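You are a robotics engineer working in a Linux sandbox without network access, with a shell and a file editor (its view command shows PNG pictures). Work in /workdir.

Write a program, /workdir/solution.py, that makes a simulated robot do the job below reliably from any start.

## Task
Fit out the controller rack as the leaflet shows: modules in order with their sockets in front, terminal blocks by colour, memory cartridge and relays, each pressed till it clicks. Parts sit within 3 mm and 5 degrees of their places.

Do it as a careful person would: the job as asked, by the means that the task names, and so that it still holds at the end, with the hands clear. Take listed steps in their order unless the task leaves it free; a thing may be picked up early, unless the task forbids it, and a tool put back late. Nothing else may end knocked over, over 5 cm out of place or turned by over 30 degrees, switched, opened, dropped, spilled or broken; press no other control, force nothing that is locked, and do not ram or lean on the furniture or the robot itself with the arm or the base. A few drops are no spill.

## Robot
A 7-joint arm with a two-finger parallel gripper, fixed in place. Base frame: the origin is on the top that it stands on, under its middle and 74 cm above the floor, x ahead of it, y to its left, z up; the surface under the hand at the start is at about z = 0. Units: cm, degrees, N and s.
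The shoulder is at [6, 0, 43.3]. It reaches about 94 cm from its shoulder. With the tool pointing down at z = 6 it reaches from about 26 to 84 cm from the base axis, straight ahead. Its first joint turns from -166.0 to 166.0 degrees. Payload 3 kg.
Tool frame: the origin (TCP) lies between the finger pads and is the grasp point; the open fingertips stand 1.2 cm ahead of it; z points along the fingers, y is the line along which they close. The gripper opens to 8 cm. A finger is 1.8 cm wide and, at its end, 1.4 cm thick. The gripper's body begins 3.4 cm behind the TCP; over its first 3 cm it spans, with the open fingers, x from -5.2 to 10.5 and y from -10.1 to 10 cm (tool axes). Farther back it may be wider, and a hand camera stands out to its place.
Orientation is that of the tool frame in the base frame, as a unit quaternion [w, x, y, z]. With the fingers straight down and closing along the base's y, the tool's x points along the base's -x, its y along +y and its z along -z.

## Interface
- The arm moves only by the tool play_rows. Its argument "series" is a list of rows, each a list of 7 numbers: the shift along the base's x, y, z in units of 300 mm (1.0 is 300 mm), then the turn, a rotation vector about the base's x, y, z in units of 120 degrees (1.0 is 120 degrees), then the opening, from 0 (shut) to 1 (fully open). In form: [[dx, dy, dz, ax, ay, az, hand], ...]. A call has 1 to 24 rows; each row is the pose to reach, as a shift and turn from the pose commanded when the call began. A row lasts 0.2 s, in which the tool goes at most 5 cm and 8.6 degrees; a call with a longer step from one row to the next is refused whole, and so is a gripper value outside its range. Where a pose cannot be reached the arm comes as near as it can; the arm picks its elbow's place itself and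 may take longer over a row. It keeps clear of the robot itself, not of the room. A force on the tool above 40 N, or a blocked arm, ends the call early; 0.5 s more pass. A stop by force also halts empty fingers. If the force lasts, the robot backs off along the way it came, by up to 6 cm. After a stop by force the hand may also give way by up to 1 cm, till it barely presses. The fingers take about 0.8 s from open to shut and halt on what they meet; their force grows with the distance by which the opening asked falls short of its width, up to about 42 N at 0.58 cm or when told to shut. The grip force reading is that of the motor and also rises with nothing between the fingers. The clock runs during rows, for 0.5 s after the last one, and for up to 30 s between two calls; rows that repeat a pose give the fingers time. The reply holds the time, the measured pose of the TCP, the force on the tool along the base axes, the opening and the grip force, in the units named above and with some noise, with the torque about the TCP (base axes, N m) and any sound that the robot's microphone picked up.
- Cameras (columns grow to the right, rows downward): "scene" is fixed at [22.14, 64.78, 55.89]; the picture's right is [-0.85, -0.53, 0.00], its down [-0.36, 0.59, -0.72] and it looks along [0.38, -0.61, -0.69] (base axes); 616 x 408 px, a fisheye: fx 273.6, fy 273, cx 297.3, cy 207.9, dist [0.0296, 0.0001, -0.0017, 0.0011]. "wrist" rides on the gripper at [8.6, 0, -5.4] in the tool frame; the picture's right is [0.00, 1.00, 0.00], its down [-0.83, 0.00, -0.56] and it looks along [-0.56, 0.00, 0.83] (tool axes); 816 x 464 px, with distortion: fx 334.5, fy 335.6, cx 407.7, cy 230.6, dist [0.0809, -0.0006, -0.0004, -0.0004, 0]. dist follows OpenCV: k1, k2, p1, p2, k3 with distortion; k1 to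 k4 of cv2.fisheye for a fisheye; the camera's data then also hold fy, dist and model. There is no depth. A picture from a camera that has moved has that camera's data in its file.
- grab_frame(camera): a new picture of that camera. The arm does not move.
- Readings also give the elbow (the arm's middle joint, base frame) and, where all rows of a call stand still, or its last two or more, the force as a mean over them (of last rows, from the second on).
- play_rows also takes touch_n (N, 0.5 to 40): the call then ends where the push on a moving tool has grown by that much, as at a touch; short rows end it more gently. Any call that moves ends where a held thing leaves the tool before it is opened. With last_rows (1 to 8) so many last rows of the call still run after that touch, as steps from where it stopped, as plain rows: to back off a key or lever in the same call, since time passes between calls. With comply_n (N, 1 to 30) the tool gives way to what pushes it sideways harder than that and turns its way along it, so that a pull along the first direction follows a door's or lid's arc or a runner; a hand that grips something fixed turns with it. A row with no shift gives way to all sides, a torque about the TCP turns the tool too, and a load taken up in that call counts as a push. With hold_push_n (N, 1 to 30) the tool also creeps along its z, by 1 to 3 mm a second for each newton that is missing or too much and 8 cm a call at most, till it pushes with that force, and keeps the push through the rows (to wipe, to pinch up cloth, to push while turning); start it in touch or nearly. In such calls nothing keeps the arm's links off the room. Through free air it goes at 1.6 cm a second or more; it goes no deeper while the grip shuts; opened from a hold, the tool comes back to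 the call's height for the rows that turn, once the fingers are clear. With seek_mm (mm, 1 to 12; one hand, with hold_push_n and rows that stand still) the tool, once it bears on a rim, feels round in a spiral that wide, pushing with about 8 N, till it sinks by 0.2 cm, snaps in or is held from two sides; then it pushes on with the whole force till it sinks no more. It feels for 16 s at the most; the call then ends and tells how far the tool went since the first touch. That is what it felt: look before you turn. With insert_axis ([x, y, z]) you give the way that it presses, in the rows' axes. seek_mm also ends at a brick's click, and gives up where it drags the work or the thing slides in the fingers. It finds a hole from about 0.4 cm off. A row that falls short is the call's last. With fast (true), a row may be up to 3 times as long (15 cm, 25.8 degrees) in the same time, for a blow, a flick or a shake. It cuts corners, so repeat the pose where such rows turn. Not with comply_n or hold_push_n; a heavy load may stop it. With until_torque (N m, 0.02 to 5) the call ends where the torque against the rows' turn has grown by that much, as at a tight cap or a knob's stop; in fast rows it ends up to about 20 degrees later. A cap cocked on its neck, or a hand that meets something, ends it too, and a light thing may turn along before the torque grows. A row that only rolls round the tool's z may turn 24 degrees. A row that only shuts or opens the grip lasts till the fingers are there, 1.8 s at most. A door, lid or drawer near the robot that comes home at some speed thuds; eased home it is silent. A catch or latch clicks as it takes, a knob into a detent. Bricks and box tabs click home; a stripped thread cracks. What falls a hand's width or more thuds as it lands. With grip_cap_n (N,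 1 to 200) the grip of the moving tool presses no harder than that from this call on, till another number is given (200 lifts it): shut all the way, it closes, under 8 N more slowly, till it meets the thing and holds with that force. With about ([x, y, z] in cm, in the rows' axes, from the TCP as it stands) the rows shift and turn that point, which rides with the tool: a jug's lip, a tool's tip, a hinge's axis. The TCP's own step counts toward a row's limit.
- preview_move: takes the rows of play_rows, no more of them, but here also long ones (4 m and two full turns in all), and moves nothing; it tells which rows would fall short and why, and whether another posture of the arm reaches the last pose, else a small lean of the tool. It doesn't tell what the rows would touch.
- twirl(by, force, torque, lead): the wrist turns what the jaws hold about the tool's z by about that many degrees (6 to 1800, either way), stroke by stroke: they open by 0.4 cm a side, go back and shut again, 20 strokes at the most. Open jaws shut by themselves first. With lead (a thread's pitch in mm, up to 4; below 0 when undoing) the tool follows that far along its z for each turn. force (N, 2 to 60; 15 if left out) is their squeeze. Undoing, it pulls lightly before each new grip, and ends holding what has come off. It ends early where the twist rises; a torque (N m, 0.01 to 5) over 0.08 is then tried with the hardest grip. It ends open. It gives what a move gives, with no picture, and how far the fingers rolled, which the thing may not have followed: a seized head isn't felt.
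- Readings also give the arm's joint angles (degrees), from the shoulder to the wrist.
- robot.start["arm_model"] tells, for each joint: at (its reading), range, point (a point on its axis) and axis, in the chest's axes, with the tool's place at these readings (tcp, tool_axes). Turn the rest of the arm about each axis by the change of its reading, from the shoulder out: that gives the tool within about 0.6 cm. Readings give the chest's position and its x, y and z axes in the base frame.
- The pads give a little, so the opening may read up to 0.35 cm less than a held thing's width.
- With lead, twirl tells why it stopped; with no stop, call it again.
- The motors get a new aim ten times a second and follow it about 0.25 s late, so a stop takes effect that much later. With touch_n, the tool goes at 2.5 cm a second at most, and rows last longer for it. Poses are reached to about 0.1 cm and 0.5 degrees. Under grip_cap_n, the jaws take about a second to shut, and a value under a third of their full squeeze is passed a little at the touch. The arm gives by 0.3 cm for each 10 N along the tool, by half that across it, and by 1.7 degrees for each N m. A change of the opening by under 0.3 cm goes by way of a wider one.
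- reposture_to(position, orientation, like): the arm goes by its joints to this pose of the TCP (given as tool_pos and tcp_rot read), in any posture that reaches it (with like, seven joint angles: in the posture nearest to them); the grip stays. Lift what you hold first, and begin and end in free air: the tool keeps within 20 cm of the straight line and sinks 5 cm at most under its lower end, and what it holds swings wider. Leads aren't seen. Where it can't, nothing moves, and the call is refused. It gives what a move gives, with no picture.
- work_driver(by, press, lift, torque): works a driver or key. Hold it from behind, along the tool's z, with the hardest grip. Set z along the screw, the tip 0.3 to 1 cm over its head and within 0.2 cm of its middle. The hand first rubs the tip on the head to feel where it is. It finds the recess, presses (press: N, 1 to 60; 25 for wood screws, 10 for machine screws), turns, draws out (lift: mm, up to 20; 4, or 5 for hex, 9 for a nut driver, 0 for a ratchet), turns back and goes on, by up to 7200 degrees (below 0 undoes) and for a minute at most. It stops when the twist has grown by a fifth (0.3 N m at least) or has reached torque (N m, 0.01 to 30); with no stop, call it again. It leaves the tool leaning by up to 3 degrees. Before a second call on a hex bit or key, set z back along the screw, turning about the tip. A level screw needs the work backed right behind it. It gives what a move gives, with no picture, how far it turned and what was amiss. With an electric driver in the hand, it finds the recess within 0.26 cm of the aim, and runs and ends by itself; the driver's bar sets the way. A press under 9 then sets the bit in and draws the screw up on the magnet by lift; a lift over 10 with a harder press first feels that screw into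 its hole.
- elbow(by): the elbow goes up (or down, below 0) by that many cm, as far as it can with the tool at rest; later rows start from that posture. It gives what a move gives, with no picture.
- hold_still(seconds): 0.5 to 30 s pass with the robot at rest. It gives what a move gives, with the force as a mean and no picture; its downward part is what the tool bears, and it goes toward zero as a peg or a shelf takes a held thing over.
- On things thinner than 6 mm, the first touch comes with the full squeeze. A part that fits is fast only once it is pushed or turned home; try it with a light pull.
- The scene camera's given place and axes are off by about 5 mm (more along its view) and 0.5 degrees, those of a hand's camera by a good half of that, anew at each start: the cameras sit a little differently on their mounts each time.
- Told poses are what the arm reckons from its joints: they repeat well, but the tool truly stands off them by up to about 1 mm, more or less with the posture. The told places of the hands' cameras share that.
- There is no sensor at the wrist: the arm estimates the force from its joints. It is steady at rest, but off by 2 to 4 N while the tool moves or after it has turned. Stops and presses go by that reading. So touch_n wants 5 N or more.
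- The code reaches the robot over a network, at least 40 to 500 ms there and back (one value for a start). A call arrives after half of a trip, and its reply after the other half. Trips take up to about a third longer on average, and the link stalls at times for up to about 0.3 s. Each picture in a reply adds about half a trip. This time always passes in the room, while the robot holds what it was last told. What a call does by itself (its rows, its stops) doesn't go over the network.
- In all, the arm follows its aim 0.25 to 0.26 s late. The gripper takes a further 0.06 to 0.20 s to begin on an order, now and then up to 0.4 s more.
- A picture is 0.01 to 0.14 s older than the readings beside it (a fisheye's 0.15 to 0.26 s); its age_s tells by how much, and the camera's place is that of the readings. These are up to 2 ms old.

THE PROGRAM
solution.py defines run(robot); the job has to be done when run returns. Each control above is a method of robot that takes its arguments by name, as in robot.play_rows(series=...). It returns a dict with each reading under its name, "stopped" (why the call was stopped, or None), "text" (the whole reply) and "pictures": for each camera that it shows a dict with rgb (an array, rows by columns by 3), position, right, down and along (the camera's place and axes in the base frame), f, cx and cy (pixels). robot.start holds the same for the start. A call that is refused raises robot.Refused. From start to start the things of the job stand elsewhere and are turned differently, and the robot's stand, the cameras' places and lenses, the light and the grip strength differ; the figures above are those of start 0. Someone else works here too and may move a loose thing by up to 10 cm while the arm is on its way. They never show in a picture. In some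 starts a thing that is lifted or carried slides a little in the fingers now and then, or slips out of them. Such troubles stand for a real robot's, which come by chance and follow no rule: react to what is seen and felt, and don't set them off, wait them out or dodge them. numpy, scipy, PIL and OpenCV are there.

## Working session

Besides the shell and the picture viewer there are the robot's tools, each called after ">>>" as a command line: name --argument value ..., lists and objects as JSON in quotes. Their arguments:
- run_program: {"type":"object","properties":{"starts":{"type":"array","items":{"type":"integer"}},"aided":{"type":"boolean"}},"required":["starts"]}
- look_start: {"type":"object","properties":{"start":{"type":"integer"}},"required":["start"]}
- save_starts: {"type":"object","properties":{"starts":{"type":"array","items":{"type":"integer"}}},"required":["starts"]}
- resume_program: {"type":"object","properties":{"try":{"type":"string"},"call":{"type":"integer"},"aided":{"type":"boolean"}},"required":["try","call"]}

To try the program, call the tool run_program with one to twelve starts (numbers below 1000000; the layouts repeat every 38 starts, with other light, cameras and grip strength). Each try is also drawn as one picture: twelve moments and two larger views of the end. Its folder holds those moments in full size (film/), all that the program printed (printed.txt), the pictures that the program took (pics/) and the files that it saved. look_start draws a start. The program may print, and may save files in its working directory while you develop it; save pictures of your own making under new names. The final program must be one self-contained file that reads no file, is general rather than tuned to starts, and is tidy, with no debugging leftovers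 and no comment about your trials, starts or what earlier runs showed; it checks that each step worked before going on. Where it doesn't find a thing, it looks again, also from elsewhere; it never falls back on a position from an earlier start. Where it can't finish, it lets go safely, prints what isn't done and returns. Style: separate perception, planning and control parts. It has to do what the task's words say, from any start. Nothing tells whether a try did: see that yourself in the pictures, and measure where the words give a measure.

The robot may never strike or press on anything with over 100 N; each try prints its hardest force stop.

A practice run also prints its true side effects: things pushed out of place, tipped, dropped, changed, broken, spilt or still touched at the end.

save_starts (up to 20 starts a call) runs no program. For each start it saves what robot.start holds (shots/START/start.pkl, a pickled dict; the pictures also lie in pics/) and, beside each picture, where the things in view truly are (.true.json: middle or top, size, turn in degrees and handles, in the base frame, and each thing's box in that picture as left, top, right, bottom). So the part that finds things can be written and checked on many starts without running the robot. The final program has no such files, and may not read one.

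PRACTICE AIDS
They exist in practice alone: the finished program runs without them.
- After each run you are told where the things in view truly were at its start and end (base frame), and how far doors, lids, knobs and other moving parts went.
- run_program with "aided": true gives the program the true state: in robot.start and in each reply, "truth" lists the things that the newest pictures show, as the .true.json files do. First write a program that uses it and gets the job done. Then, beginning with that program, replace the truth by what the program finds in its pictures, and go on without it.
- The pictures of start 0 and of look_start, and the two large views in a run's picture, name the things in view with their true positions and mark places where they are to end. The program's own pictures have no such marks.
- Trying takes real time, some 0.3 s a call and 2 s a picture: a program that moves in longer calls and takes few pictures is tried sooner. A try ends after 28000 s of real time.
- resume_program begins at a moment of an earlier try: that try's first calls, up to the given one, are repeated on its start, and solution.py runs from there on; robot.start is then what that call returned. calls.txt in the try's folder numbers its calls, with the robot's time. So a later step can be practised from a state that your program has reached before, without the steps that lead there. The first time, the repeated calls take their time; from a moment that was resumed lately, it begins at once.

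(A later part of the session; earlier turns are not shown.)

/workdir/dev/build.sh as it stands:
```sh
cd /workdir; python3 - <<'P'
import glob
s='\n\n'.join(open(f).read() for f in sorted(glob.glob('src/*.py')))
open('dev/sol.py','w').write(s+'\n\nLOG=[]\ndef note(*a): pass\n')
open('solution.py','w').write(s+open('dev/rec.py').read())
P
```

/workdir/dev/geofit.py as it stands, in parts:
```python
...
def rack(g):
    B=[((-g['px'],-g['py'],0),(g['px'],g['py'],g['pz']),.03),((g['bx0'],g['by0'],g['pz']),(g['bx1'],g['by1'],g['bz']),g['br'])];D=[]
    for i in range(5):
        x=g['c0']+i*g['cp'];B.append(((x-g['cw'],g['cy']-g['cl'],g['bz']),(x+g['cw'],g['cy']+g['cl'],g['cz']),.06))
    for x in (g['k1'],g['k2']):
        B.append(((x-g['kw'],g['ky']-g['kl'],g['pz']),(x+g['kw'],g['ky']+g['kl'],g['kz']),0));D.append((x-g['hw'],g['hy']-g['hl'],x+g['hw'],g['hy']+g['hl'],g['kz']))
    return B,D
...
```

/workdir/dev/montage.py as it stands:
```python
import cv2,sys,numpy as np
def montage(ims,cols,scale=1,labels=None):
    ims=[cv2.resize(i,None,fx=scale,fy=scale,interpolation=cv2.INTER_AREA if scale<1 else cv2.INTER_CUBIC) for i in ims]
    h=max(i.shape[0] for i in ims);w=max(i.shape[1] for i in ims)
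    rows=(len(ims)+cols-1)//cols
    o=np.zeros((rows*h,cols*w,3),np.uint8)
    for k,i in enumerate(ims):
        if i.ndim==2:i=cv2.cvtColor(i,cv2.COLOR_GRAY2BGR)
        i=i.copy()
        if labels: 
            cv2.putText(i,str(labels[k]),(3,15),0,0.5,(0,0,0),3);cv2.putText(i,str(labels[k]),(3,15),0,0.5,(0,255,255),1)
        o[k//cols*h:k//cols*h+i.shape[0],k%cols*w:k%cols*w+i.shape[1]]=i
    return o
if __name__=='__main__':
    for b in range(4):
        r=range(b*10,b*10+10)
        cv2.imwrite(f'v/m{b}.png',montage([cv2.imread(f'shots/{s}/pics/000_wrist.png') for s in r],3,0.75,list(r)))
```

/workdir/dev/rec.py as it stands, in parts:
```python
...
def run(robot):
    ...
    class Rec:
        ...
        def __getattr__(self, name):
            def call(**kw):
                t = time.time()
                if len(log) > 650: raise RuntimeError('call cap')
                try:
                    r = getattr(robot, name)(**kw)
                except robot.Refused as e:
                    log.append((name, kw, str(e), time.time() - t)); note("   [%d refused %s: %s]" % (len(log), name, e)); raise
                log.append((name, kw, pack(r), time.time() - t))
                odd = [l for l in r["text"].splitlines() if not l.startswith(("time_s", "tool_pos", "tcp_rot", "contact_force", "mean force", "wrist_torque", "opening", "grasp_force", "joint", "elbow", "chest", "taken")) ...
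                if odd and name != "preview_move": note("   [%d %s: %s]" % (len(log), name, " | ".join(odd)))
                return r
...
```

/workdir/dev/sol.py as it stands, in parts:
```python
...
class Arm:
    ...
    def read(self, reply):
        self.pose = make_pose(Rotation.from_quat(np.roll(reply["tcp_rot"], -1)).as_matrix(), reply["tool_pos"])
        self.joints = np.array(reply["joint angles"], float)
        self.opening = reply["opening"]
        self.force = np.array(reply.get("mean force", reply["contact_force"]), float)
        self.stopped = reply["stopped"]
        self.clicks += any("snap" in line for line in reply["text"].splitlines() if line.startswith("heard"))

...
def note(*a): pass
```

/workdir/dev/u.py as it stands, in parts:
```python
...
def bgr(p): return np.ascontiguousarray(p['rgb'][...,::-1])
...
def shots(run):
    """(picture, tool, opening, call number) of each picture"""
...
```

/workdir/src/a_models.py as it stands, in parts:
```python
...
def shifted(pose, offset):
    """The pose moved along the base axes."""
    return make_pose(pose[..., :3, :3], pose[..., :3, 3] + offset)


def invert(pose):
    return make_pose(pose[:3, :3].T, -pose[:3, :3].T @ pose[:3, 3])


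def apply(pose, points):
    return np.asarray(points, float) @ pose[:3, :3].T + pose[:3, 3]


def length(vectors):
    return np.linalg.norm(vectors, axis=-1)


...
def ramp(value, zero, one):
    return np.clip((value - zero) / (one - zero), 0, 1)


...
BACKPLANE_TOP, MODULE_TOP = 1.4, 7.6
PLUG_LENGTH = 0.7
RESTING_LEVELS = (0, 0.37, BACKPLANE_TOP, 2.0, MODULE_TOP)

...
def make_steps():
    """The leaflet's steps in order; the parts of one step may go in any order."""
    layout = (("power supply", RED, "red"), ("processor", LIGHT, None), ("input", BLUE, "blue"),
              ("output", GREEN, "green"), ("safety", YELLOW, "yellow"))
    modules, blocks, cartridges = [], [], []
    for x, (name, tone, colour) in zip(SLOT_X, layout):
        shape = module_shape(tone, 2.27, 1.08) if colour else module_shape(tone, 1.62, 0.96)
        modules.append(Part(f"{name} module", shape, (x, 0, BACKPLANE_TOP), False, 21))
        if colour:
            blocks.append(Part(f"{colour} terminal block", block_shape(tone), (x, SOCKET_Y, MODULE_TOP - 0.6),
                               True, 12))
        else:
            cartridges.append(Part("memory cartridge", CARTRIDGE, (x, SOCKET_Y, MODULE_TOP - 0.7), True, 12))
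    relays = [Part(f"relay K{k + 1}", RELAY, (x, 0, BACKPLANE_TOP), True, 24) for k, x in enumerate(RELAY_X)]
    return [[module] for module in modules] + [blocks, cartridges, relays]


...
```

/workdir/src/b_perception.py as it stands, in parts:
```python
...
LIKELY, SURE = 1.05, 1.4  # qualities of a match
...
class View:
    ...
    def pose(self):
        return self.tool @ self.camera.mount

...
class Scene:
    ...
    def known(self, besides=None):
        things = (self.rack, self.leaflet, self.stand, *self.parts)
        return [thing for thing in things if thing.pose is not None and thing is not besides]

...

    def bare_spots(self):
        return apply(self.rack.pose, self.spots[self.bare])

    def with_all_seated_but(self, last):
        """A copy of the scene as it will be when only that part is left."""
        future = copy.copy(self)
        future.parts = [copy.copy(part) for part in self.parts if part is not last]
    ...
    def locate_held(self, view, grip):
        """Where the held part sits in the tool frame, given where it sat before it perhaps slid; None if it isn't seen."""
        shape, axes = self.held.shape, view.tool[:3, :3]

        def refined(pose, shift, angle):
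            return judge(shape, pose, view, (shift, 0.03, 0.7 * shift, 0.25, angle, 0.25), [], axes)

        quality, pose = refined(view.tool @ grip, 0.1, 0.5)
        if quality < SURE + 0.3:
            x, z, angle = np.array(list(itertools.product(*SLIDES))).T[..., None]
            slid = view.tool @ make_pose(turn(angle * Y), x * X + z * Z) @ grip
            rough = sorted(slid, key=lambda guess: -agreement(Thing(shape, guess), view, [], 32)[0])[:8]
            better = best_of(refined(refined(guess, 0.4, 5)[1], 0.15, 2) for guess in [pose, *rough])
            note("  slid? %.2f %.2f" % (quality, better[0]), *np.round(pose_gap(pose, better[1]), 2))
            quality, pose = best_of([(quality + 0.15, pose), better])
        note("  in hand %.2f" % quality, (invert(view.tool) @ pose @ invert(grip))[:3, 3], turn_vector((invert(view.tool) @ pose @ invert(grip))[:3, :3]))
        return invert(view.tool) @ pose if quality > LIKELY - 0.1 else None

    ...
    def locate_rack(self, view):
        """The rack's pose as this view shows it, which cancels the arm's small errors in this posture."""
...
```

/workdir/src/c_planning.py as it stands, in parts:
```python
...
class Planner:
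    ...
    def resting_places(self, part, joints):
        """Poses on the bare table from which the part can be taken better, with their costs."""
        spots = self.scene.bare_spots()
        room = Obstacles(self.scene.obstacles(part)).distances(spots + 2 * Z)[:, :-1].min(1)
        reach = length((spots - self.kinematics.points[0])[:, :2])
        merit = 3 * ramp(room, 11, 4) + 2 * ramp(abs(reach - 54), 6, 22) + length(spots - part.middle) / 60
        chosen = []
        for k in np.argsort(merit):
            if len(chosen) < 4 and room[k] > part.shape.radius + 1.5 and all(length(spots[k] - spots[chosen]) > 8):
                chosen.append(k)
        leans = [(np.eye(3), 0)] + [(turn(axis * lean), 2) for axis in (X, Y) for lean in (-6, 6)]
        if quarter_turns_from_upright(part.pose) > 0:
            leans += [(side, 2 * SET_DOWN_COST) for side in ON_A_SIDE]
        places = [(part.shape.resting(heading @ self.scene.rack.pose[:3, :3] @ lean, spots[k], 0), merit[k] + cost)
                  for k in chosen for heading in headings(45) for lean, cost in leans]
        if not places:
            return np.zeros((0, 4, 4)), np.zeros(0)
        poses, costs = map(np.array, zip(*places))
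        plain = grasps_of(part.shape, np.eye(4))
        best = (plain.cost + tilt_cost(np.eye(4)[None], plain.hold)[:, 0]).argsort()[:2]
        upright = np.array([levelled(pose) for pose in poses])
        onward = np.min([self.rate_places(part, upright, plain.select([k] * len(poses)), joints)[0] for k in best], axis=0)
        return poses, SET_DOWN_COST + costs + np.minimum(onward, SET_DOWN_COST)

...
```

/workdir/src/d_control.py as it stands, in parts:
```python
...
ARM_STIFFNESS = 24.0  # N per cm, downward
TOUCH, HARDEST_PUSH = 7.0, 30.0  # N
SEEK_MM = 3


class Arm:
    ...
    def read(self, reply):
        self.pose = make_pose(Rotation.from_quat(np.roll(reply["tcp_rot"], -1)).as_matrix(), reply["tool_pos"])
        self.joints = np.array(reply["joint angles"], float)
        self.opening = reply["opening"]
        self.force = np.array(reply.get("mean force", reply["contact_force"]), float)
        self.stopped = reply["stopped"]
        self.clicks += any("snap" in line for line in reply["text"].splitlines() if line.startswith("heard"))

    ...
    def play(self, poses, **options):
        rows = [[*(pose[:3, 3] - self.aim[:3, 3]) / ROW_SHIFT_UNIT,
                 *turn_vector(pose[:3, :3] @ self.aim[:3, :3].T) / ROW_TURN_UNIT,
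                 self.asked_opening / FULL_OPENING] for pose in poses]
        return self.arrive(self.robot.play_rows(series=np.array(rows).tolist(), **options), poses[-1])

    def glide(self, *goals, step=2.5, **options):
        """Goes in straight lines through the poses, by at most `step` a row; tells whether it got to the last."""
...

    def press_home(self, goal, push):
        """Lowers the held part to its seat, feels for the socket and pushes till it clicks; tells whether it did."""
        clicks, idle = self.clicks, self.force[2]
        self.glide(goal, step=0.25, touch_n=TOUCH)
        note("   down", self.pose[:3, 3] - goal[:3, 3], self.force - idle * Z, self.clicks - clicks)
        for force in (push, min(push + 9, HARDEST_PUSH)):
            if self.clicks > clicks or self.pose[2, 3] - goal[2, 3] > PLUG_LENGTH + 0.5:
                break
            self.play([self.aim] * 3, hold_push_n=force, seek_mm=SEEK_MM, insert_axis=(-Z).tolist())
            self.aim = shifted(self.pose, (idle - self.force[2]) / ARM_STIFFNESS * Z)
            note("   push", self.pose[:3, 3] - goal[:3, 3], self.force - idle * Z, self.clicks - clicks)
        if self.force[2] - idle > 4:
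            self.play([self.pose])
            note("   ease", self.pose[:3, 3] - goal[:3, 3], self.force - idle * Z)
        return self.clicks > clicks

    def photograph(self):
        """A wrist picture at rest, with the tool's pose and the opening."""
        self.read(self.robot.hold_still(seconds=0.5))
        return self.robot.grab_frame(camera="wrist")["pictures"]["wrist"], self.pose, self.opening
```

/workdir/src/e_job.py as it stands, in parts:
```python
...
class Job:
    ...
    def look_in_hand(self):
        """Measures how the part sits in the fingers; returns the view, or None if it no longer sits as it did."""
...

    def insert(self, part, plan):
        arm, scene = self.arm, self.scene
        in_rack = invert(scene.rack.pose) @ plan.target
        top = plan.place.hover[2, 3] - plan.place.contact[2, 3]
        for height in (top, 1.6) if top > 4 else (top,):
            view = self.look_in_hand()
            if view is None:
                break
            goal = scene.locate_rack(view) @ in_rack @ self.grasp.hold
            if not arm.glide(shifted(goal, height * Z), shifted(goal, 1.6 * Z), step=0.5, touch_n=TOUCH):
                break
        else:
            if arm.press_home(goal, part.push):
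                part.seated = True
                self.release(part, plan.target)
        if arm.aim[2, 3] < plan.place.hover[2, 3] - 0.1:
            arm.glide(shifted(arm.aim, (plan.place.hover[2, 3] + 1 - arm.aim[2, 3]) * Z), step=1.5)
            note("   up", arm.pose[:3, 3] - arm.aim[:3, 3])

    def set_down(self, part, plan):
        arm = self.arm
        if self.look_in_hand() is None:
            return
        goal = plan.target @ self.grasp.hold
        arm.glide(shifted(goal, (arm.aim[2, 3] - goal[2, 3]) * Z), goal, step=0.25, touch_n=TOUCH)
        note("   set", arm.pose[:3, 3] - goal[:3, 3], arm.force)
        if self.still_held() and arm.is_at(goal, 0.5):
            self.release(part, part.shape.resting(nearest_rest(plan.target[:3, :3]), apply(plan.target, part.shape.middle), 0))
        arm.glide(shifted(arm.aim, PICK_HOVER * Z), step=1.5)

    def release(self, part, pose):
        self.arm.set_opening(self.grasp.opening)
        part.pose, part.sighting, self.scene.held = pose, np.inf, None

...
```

```bash
cd /workdir && sed -i 's/; the commanded pose now lies on the row.s line, as far along as the tool got//; s/the force on the tool changed by as much as was asked/touch/' runs/010*/debug.txt; n=$(grep -n "plan relay K1" runs/010_start0/debug.txt | head -1 | cut -d: -f1); sed -n "$n,+62p" runs/010_start0/debug.txt | cut -c1-200
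```

```text
plan relay K1 9.0 False [ 0.   -0.04  3.7 ] [-1. -0. -0.] [ 0.    0.14 -0.99] 3.2 [  57.   36.    2.  125.   15.   24. -131.]
look 222 [32.48 45.72  9.24]
plan relay K1 8.8 False [ 0.   -0.04  3.7 ] [-1. -0. -0.] [ 0.    0.14 -0.99] 3.2 [  57.   36.    2.  125.   15.   23. -130.]
   grip 2.12 2.20 [-0.04 -0.01 -0.03] [-1.03  0.7  -0.67]
deliver relay K1 8.7 False [ 6.05 49.95  5.87] [  90.   39.   -0.  126.   -0.   23. -180.]
look 229 [ 6.05 49.95  6.  ]
  slid? 1.39 1.56 0.13 1.2
  in hand 1.56 [-0.01  0.02  0.37] [0.06 1.07 0.01]
deliver relay K1 8.0 False [ 6.03 50.02  6.24] [  90.   39.   -0.  126.   -0.   25. -180.]
look 232 [ 6.01 50.03  6.31]
  slid? 1.57 1.57 0.01 0.35
  in hand 1.72 [-0.  0.  0.] [ 0.    0.09 -0.01]
   set [-0.02 -0.    0.12] [ 0.3 -0.5 -1.2]
plan relay K1 1.7 True [0.08 0.   3.69] [0. 1. 0.] [-0.28  0.   -0.96] 3.8 [ 96.  34.  -4. 130. -40.  22. -49.]
look 239 [ 4.44 49.94  9.04]
plan relay K1 1.5 True [0.08 0.   3.69] [0. 1. 0.] [-0.28  0.   -0.96] 3.8 [ 96.  34.  -4. 130. -40.  22. -49.]
   grip 2.74 2.80 [ 0.01 -0.01  0.04] [-1.31 -0.22 -2.11]
deliver relay K1 1.1 True [24.06 42.9  12.54] [  49.   28.    7.  146.  -37.   -9. -177.]
look 246 [24.02 42.9  12.51]
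  slid? 1.63 1.75 0.02 0.57
  in hand 1.78 [0.   0.02 0.03] [ 0.08 -0.45  0.03]
  rack 0.88 [-0.04 -0.09  0.03]
look 249 [23.97 42.93  6.82]
  slid? 0.96 1.17 1.73 17.06
  in hand 1.17 [-0.72 -0.06  0.33] [ -0.01 -16.89  -0.02]
   up [ 0.   -0.03 -0.01]
deliver relay K1 9.3 False [ 6.01 49.61  6.62] [ 90.  47.  -0. 106.  -0.  61.  -0.]
look 254 [ 6.03 49.62  6.67]
  slid? 0.74 1.75 1.7 16.9
  in hand 1.75 [ 0.56  0.06 -0.51] [ 0.1  16.91  0.09]
deliver relay K1 1.2 True [24.04 42.91 12.59] [  51.   28.    6.  147.  -37.  -10. -177.]
look 258 [24.01 42.93 12.56]
  slid? 1.61 1.70 0.01 0.34
  in hand 1.76 [ 0.02  0.01 -0.01] [ 0.06 -0.18 -0.  ]
  rack 0.86 [-0.06 -0.08  0.04]
look 261 [23.96 42.98  6.81]
  slid? 0.18 1.17 3.19 39.08
  in hand 1.17 [-1.13  0.02  1.49] [ -0.01 -39.12   0.06]
   up [-0.03 -0.04  0.  ]
deliver relay K1 11.1 False [ 6.09 50.63  7.74] [90. 62. -0. 78. -0. 96. -0.]
look 267 [ 6.07 50.64  7.71]
  slid? 0.78 1.77 2.93 39.44
  in hand 1.77 [-0.48 -0.03 -0.93] [-0.2  39.41 -0.12]
deliver relay K1 8.1 False [ 0.06 55.9   6.99] [ 96.  46.   0. 106.   2.  44.   4.]
look 271 [ 0.08 55.91  6.96]
  in hand 1.78 [ 0.03  0.   -0.04] [-0.07  0.22  0.  ]
   [272 play_rows: stopped in row 10: touch]
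   set [-0.02 -0.07  0.01] [ 0.1 -1.3  1.4]
plan relay K1 1.4 True [0.08 0.   3.69] [0. 1. 0.] [-0.28  0.   -0.96] 3.8 [ 95.  45.   0. 104.   2.  47.   4.]
look 277 [ 0.04 57.59  9.05]
plan relay K1 1.4 True [0.08 0.   3.69] [0. 1. 0.] [-0.28  0.   -0.96] 3.8 [ 95.  45.   0. 104.   2.  47.   4.]
   grip 2.74 2.80 [ 0.02  0.01 -0.01] [-0.33  0.85  2.53]
deliver relay K1 1.2 True [24.06 42.88 12.49] [  49.   28.    7.  146.  -37.   -9. -178.]
look 284 [24.05 42.91 12.52]
  slid? 1.60 1.59 0.02 0.3
  in hand 1.75 [-0.02  0.01  0.02] [ 0.03 -0.41  0.02]
  rack 0.92 [-0.03 -0.04  0.  ]
look 287 [24.01 42.93  6.71]
  slid? 0.87 1.18 1.78 25.79
  in hand 1.18 [-0.22  0.02  0.26] [  0.01 -25.75   0.03]
   up [ 0.01 -0.04  0.01]
deliver relay K1 9.9 False [ 6.08 50.03  6.25] [90. 53. -0. 95. -0. 74. -0.]
look 292 [ 6.06 50.05  6.22]
```

```bash
cd /workdir && python3 - <<'P'
p='dev/rec.py'; s=open(p).read()
s=s.replace('''" | ".join(odd)))''','''" | ".join(odd).replace("; the commanded pose now lies on the row's line, as far along as the tool got", "").replace("the force on the tool changed by as much as was asked", "touch").replace("; the commanded pose is now the measured one", "; reset").replace("the tool went since the first touch", "went").replace("it sank and bears again, or is held from two sides", "sank").replace("stopped in row", "row")))''')
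open(p,'w').write(s)
P
for s in 5 18 0; do echo == $s; grep "^deliver.*True\|   push\|   down\|  \[[0-9]* .*\(went\|snap\)" runs/010_start$s/debug.txt | sed 's/the tool went since the first touch: //; s/; the commanded pose is now the measured one/;reset/; s/it sank and bears again, or is held from two sides/sank/; s/stopped in row//; s/play_rows://; s/deliver \(...\).*/@\1/; s/heard: //' | tr -s ' ' | tr -d '\n' | tr '@' '\n' | awk 'length>5'; done
```

```text
== 5
pow down [0.01 0. 0.41] [-0.3 0.8 -1.6] 0 [33 [0.2, -0.02, -0.35] | snap | 3: sank;reset] push [0.23 0.04 0.03] [-0.38 -0.73 8.27] 1
pro down [-0.02 -0. 0.39] [-0.7 1.3 -0.9] 0 [53 [0.09, -0.01, -0.35] | snap | 3: sank;reset] push [ 0.08 -0. 0.01] [-2.13 -1.17 9.25] 1
inp down [0.02 0.01 0.47] [-1.2 -1. 1.7] 0 [71 [0.19, -0.04, -0.37] | snap | 3: sank;reset] push [ 0.23 -0.01 0.06] [-0.41 -0.38 7.51] 1
out down [-0.04 0.03 0.37] [-1.3 -0.4 -0.8] 0 [90 [0.27, -0.01, -0.25] | snap | 3: sank;reset] push [0.23 0.02 0.09] [-2.64 -1.05 7.54] 1
saf down [0. 0.07 0.49] [0.6 0.6 3.7] 0 [109 [0.06, -0.08, -0.48] | snap | 3: sank;reset] push [ 0.04 -0.01 -0.08] [ 0.23 -0.14 10.09] 1
red down [-0.02 0.01 0.01] [-0.2 -0.1 -0.2] 0 [126 [-0.04, 0.04, -0.14] | snap | 3: sank;reset] push [-0.04 0.09 -0.18] [-1.72 -1.14 8.17] 1
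blu [141 snap] down [-0.03 -0.01 -0.06] [ 0.4 -0.2 -1.7] 1
gre down [0.02 0.02 0.74] [ 1.2 -0.3 -1.9] 0 [157 [-0.03, 0.1, -0.21] | snap | 3: sank;reset] push [-0.01 0.08 -0.09] [ 0.63 -0.03 4.33] 1
yel down [0.01 0. 0.01] [0.9 1.9 2.7] 0 [190 [-0.01, 0.02, -0.11] | snap | 3: sank;reset] push [-0.02 0.03 -0.09] [ 0.09 0.15 10.26] 1
mem down [-0.01 0.04 0.42] [ 1. 1.5 -3.1] 0 [221 [-0.01, -0.08, -0.35] | snap | 3: sank;reset] push [-0.05 0.04 -0.02] [-0.6 -0.3 5.35] 1
rel down [ 0.01 -0.08 0.45] [-2.2 0.7 -0.9] 0 [241 [0.12, 0.06, -0.42] | snap | 3: sank;reset] push [ 0.17 -0.02 0.02] [-2.21 -0.23 8.21] 1
rel down [0.04 0.01 0.37] [ 0.9 -1.6 2.6] 0 [259 [-0.05, 0.06, -0.41] | snap | 3: sank;reset] push [-0. 0.06 -0.08] [ 0.28 -1.31 9.12] 1
== 18
pow down [-0. 0.01 0.38] [-0.1 -0.2 -2.6] 0 [30 [0.17, 0.15, -0.34] | snap | 3: sank;reset] push [0.19 0.19 0.02] [-1.74 -1.61 7.34] 1
pro down [-0. -0.04 0.37] [-0.3 0.5 -2.3] 0 [49 [-0.01, -0.11, -0.33] | snap | 3: sank;reset] push [ 0.03 -0.12 0.04] [-1.14 0.65 7.84] 1
inp down [ 0.03 -0. 0.4 ] [ 1. 0.1 -1.5] 0 [67 [0.13, -0.06, -0.28] | snap | 3: sank;reset] push [ 0.19 -0.04 0.09] [-1.45 -0.09 8.27] 1
out down [0.04 0.01 0.38] [ 0.8 0.2 -1.6] 0 [86 [0.0, 0.04, -0.41] | snap | 3: sank;reset] push [ 0.05 0.06 -0.03] [-0.46 0.09 8.35] 1
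saf down [0.01 0.03 0.49] [ 1.1 -0.9 0.6] 0 [105 [0.08, -0.08, -0.44] | snap | 3: sank;reset] push [ 0.11 -0.05 0.01] [-0.18 0.3 8.5 ] 1
red down [0. 0.03 0.42] [-0.4 -1.6 -1.9] 0 [122 [-0.01, 0.02, -0.15] | snap | 3: sank;reset] push [-0.02 0.03 -0.13] [-2.3 -2.29 4.59] 1
blu down [ 0.01 -0.06 0.06] [ 1.6 -1.7 3.5] 0 [139 [-0.03, 0.13, -0.19] | snap | 3: sank;reset] push [-0.01 0.1 -0.15] [-1.02 -1.88 10.57] 1
gre down [0.01 0.04 0.4 ] [ 0.7 0.4 -1. ] 0 [155 [0.0, 0.0, -0.07] | snap | 3: sank;reset] push [-0.01 0.05 -0.07] [-0.87 0.28 5.97] 1
yel down [0.02 0.01 0.03] [ 1.6 -1.1 0.5] 0 [184 [0.02, 0.03, -0.15] | snap | 3: sank;reset] push [ 0.02 0.05 -0.14] [-0.5 -0.59 6.91] 1
mem down [0.04 0.09 0.57] [0.6 1.8 0.6] 0 [202 [-0.07, -0.08, -0.54] | snap | 3: sank;reset] push [-0.04 -0.01 0.03] [-0.58 0.83 6.78] 1
rel down [-0.04 -0.02 0.5 ] [0.8 0.2 3.4] 0 [222 [-0.38, -0.07, -0.38] | 3: sank;reset] push [-0.39 -0.11 0.13] [-0.14 0.22 9.81] 0 [223 [0.17, 0.01, -0.07] | snap | 3: sank;reset] push [-0.23 -0.08 0.04] [-1.71 -0.88 10.21] 1
rel down [-0. -0.06 0.62] [0.1 0.6 0.8] 0 [241 [0.6, -0.6, -0.49] | 3: sank;reset] push [ 0.61 -0.65 -0.06] [0.19 1.7 8.26] 0 [242 [0.06, 0.04, 0.01] | 3: sank;reset] push [ 0.67 -0.64 -0.09] [-1.19 0.37 8.03] 0
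rel down [-0.05 -0.02 0.68] [-1.3 0.5 -1. ] 0 [269 [-0.04, 0.08, -0.2] | 3: sank;reset] push [-0.1 0.08 0.3 ] [-1.49 0.22 7.68] 0 [270 [-0.04, 0.09, -0.21] | snap | 3: sank;reset] push [-0.16 0.16 0.08] [-2.25 -1.15 9.02] 1
== 0
pow down [-0. 0.02 0.46] [ 1.7 -1.7 0. ] 0 [29 [0.19, -0.03, -0.36] | snap | 3: sank;reset] push [ 0.18 -0.01 0.1 ] [-1.17 -1.2 6.49] 1
pro down [0.02 0.03 0.48] [-0.6 0.8 1.6] 0 [64 [-0.02, 0.0, -0.48] | snap | 3: sank;reset] push [-0.01 0.04 -0.01] [-0.23 -1.14 8.64] 1
inp down [-0.01 0.03 0.47] [-1. -0.3 4.1] 0 [82 [-0.18, 0.23, -0.35] | 3: sank;reset] push [-0.19 0.27 0.11] [-0.15 -0.57 11.82] 0 [83 [-0.03, -0.2, -0.03] | 3: sank;reset] push [-0.26 0.08 0.07] [-0.41 -0.65 11.68] 0
inp down [-0.02 -0.01 0.44] [ 0.8 -0.9 0. ] 0 [94 [0.13, -0.15, -0.33] | snap | 3: sank;reset] push [ 0.12 -0.15 0.07] [-0.24 -0.72 7.56] 1
out down [0.01 0.03 0.4 ] [-0.3 -0.2 -0.8] 0 [113 [0.09, -0.08, -0.35] | snap | 3: sank;reset] push [ 0.1 -0.03 0.03] [-0.66 -1.36 8.59] 1
saf down [-0.04 0.03 0.43] [-0.3 1.8 -2.3] 0 [132 [-0.29, 0.17, -0.25] | 3: sank;reset] push [-0.32 0.22 0.13] [-0.33 -0.16 5.41] 0 [133 [0.23, -0.1, -0.17] | snap | 3: sank;reset] push [-0.09 0.13 -0.02] [ 0.74 -1.4 5.62] 1
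red down [ 0.02 -0.02 0.06] [2.8 0.9 2.1] 0 [151 [-0.04, 0.1, -0.17] | snap | 3: sank;reset] push [-0.03 0.15 -0.16] [ 0.48 -1.89 9.09] 1
blu [167 snap] down [ 0.01 -0.06 -0.01] [ 0.2 -0.7 -1.7] 1
gre down [ 0.03 -0.01 0.08] [ 2.2 -0.4 -0.2] 0 [182 [-0.04, 0.03, -0.15] | snap | 3: sank;reset] push [-0.01 0.02 -0.11] [ 0.51 -1.74 6.37] 1
yel [197 snap] down [-0. -0.02 -0.1 ] [-0.6 0.5 -4.7] 1
mem down [0.03 0. 0.35] [-0.9 -1.7 -0.3] 0 [214 [-0.01, -0.05, -0.33] | snap | 3: sank;reset] push [0.02 0.06 0.01] [-0.34 -2.63 8.56] 1
rel down [ 0.05 -0.01 0.46] [-1.6 -1. 2.2] 0 [397 [-0.02, 0.15, -0.43] | snap | 3: sank;reset] push [ 0.01 0.15 -0.02] [-2.72 -2.33 11.14] 1
```

```bash
cd /workdir && cat > dev/show.py <<'E'
from u import *
# show.py RUN:call[,call] ...
I=[];N=[]
for a in sys.argv[1:]:
    run,cs=a.split(':');S={x[3]:x for x in shots(run)}
    for c in map(int,cs.split(',')): I.append(bgr(S[c][0]));N.append(f'{run[9:]}:{c}')
n=len(I);cv2.imwrite('v/a.png',montage(I,min(n,2) if n<5 else 3,1 if n<3 else .8 if n<5 else .62,N))
E
grep -n -B2 -A1 "in hand" runs/010_start5/debug.txt | sed -n 1,8p; sed -n 203,215p runs/010_start5/debug.txt; sed -n 226,232p runs/010_start18/debug.txt;  sed -n 366,380p runs/010_start0/debug.txt | cut -c1-330; grep -h "in hand" runs/010_start{5,18}/debug.txt | tr -d '[]' | awk '{if ($4*$4+$6*$6>0.02 || $8*$8>2) print}'
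```

```text
24-deliver power supply module 3.3 True [19.21 50.46 10.  ] [ 69.  36.   2. 121.  37.  37.  38.]
25-look 27 [19.21 50.52 10.01]
26:  in hand 1.82 [-0.13 -0.    0.39] [-0.1  -0.57 -0.03]
27-deliver power supply module 3.0 True [19.26 50.47 10.42] [ 69.  36.   2. 121.  37.  38.  38.]
28-look 30 [19.23 50.49 10.39]
29:  in hand 1.79 [-0.03  0.    0.03] [-0.07 -0.14  0.01]
30-  rack 0.94 [ 0.   -0.01 -0.01]
--
  slid? 1.62 1.68 0.02 0.35
  in hand 1.77 [-0.03  0.    0.03] [ 0.01 -0.26  0.01]
  rack 0.93 [-0.01 -0.01 -0.03]
look 238 [19.09 33.01  6.69]
  slid? 0.57 0.72 2.84 37.81
  in hand 0.72 [-0.41  0.01 -0.16] [  0.   -37.75   0.02]
  rack 0.67 [-0.03 -0.05 -0.04]
   [240 play_rows: stopped in row 7: touch]
   down [ 0.01 -0.08  0.45] [-2.2  0.7 -0.9] 0
   [241 play_rows: the tool went since the first touch: [0.12, 0.06, -0.42] | heard: snap | stopped in row 3: it sank and bears again, or is held from two sides; the commanded pose is now the measured one]
   push [ 0.17 -0.02  0.02] [-2.21 -0.23  8.21] 1
   ease [ 0.17 -0.01  0.03] [ -0.8   1.4 -11. ]
   up [-0.03  0.07  0.36]
   up [0.   0.03 0.31]
deliver relay K2 7.9 True [34.39 13.41  7.63] [ 26.  26.   3. 154.  69.  15.   5.]
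look 247 [34.37 13.4   7.64]
  slid? 1.14 1.83 0.54 10.83
  in hand 1.83 [-0.05 -0.   -0.06] [ 0.25 10.94 -0.02]
deliver relay K2 12.9 False [36.1  41.03  6.16] [ 52.  39.   2. 127.  11.  17.  42.]
look 251 [36.09 41.03  6.18]
  rack 0.90 [-0.03 -0.05 -0.  ]
look 415 [24.   43.02  6.74]
  slid? 0.84 1.15 1.68 19.57
  in hand 1.15 [-0.5  -0.01  0.14] [ -0.01 -19.41  -0.02]
   up [0.04 0.01 0.  ]
deliver relay K1 9.5 False [ 6.06 49.64  6.34] [ 90.  48.  -0. 103.  -0.  64.  -0.]
look 420 [ 6.07 49.66  6.34]
SLIPPED relay K1 [ 6.07 49.66  6.34] 0.0
   [421 reposture_to: stopped: the held thing left the tool; the commanded pose is now the measured one]
swing short [ 4.09 48.2  21.35] [ 6.07 49.66  6.34] [ 90.33  12.23   0.79 140.19  21.86  29.15  71.81] [ 88.6  48.5   1.4 103.   -1.5  64.4   0.8]
look 425 [ 4.22 47.69 21.35]
record relay K1 1.25 71 [10.71 49.46  1.4 ] [69. 70. 70.]
plan relay K1 22.2 False [0.   0.4  2.52] [1. 0. 0.] [ 0. -1.  0.] 3.2 [ 84.  36.  -0. 133.  -0.  12.  82.]
look 429 [11.12 49.48  7.41]
plan relay K1 21.8 False [0.   0.4  2.52] [1. 0. 0.] [ 0. -1.  0.] 3.2 [ 84.  36.  -0. 133.  -0.  12.  82.]
  in hand 1.82 -0.13 -0.    0.39 -0.1  -0.57 -0.03
  in hand 0.72 -0.41  0.01 -0.16   0.   -37.75   0.02
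  in hand 1.83 -0.05 -0.   -0.06  0.25 10.94 -0.02
```

```bash
cd /workdir && python3 dev/show.py 010_start0:249,229 010_start5:238 010_start0:429
```

```text
(no output)
```

View /workdir/v/a.png

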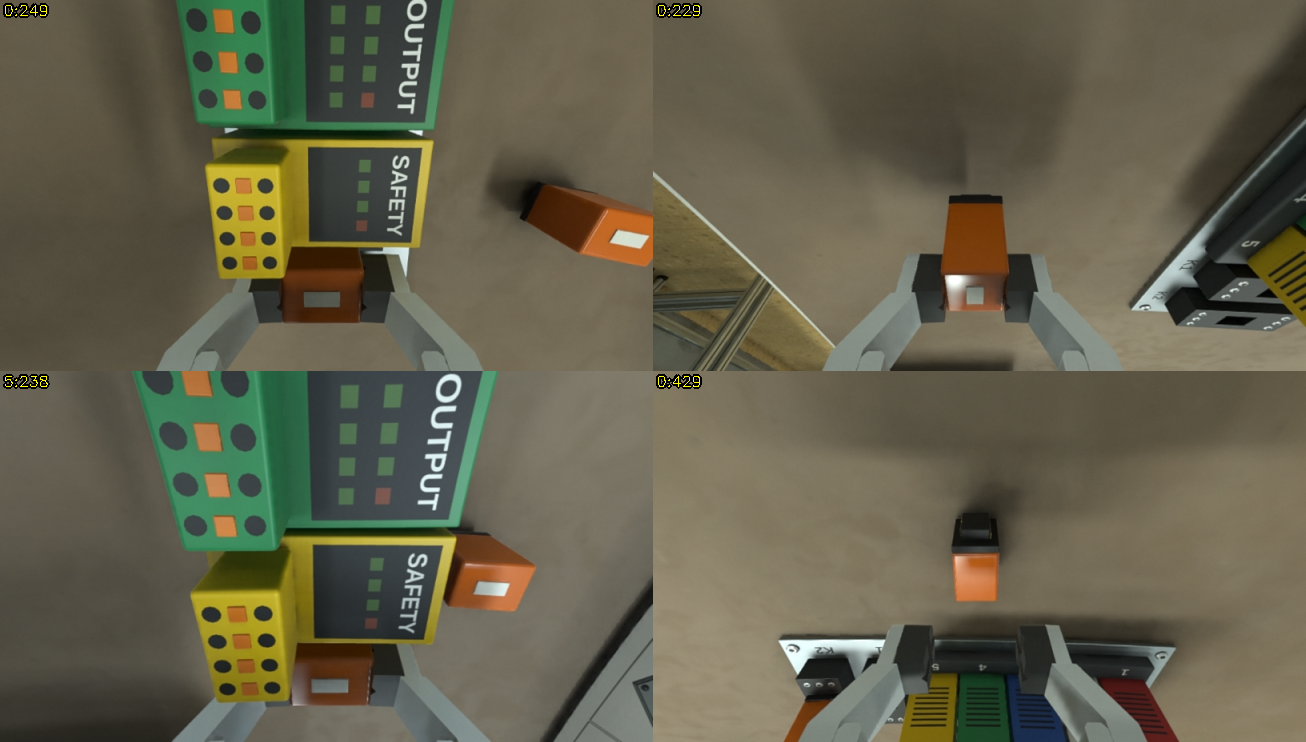

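```bash
cd /workdir && python3 - <<'P'
p='src/b_perception.py'; s=open(p).read()
s=s.replace("shape, axes = self.held.shape, view.tool[:3, :3]\n","shape, others = self.held.shape, self.known(self.held)\n")
s=s.replace("0.25, angle, 0.25), [], axes)","0.25, angle, 0.25), others, view.tool[:3, :3])")
s=s.replace("if quality > LIKELY - 0.1 else None","if quality > LIKELY + 0.1 else None")
s=s.replace('''    def bare_spots(self):
        return apply(self.rack.pose, self.spots[self.bare])
''','''    def bare_spots(self):
        """Places where bare table was seen, and for each the share of such places around it."""
        spots = self.spots[self.bare]
        around = (length(spots[:, None] - spots) < 14).sum(1)
        return apply(self.rack.pose, spots), around / around.max(initial=1)
''')
open(p,'w').write(s)
p='src/c_planning.py'; s=open(p).read()
s=s.replace("spots = self.scene.bare_spots()","spots, openness = self.scene.bare_spots()")
s=s.replace("merit = 3 * ramp(room, 11, 4) + 2 * ramp(abs(reach - 54), 6, 22) + length(spots - part.middle) / 60","merit = (3 * ramp(room, 11, 4) + 2 * ramp(abs(reach - 54), 6, 22) + 2 * ramp(openness, 0.85, 0.5)\n                 + length(spots - part.middle) / 60)")
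open(p,'w').write(s)
p='src/d_control.py'; s=open(p).read()
a=s.index("    def press_home"); b=s.index('    def photograph')
s=s[:a]+'''    def press_home(self, goal, push):
        """Lowers the held part to its seat, feels for the socket if need be and pushes; tells whether it clicked."""
        clicks, idle = self.clicks, self.force[2]

        def height():
            return self.pose[2, 3] - goal[2, 3]

        def bear(force):
            self.glide(shifted(self.aim, (self.pose[2, 3] - force / ARM_STIFFNESS - self.aim[2, 3]) * Z), step=0.15)

        self.glide(goal, step=0.25, touch_n=RIM_PUSH)
        note("   down", self.pose[:3, 3] - goal[:3, 3], self.force - idle * Z, self.clicks - clicks)
        if self.clicks == clicks and RIM_HEIGHT < height() < RIM_HEIGHT + 0.7:
            self.play([self.aim] * 3, hold_push_n=10, seek_mm=2, insert_axis=(-Z).tolist())
            self.aim = self.pose
            note("   seek", self.pose[:3, 3] - goal[:3, 3], self.force - idle * Z, self.clicks - clicks)
        for force in (push, push + 8):
            if self.clicks == clicks and height() < RIM_HEIGHT + 0.1 and self.opening > 0.3:
                bear(min(force + ARM_STIFFNESS * max(height(), 0), HARDEST_PUSH))
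                note("   push", self.pose[:3, 3] - goal[:3, 3], self.force - idle * Z, self.clicks - clicks)
        if self.force[2] - idle > 4:
            bear(2)
        return self.clicks > clicks

'''+s[b:]
s=s.replace('''TOUCH, HARDEST_PUSH = 7.0, 30.0  # N
SEEK_MM = 3
''','''TOUCH, RIM_PUSH, HARDEST_PUSH = 8.0, 18.0, 32.0  # N
''')
s=s.replace('reply.get("mean force", reply["contact_force"])','reply["contact_force"]')
open(p,'w').write(s)
p='src/a_models.py'; s=open(p).read()
s=s.replace("PLUG_LENGTH = 0.7\n","RIM_HEIGHT = 0.52  # a part that stops higher above its seat has not entered the socket\n")
s=s.replace("False, 21))","False, 16))").replace("True, 12))","True, 10))").replace("True, 24) for","True, 17) for")
open(p,'w').write(s)
p='src/e_job.py'; s=open(p).read()
a=s.index("    def insert"); b=s.index('    def set_down')
s=s[:a]+'''    def insert(self, part, plan):
        arm, scene = self.arm, self.scene
        view = self.look_in_hand()
        if view is None:
            return
        goal = scene.locate_rack(view) @ invert(scene.rack.pose) @ plan.target @ self.grasp.hold
        hover = shifted(goal, (arm.aim[2, 3] - goal[2, 3]) * Z)
        if arm.glide(hover, shifted(goal, 1.3 * Z), step=0.5, touch_n=TOUCH) and arm.press_home(goal, part.push):
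            part.seated = True
            self.release(part, plan.target)
        arm.glide(shifted(arm.aim, (hover[2, 3] + 1 - arm.aim[2, 3]) * Z), step=1.5)

'''+s[b:]
open(p,'w').write(s)
P
sh dev/build.sh; python3 dev/t7.py 0 8; cat > dev/sum.sh <<'E'
cd /workdir/runs; for d in $1*; do echo "== $d $(tail -n1 $d/debug.txt) grips $(grep -c '   grip' $d/debug.txt) downs $(grep -c '   down' $d/debug.txt) seeks $(grep -c '   seek' $d/debug.txt) sets $(grep -c '   set' $d/debug.txt)"
grep -n "SLIP\|not conf\|no route\|refused\|short\|hemmed\|Error\|limit" $d/debug.txt | cut -c1-110
grep -n "in hand" $d/debug.txt | tr -d '[]' | awk '{if ($5*$5+$6*$6+$7*$7>0.04 || $9*$9>4 || $4<1.2) print}'; done
E
```

```text
0 7s pro:S16y/t24 rel:S9x/t8 rel:6y/t0
8 5s saf:S10x/t24 mem:S9x/t0 rel:8y/t8
```

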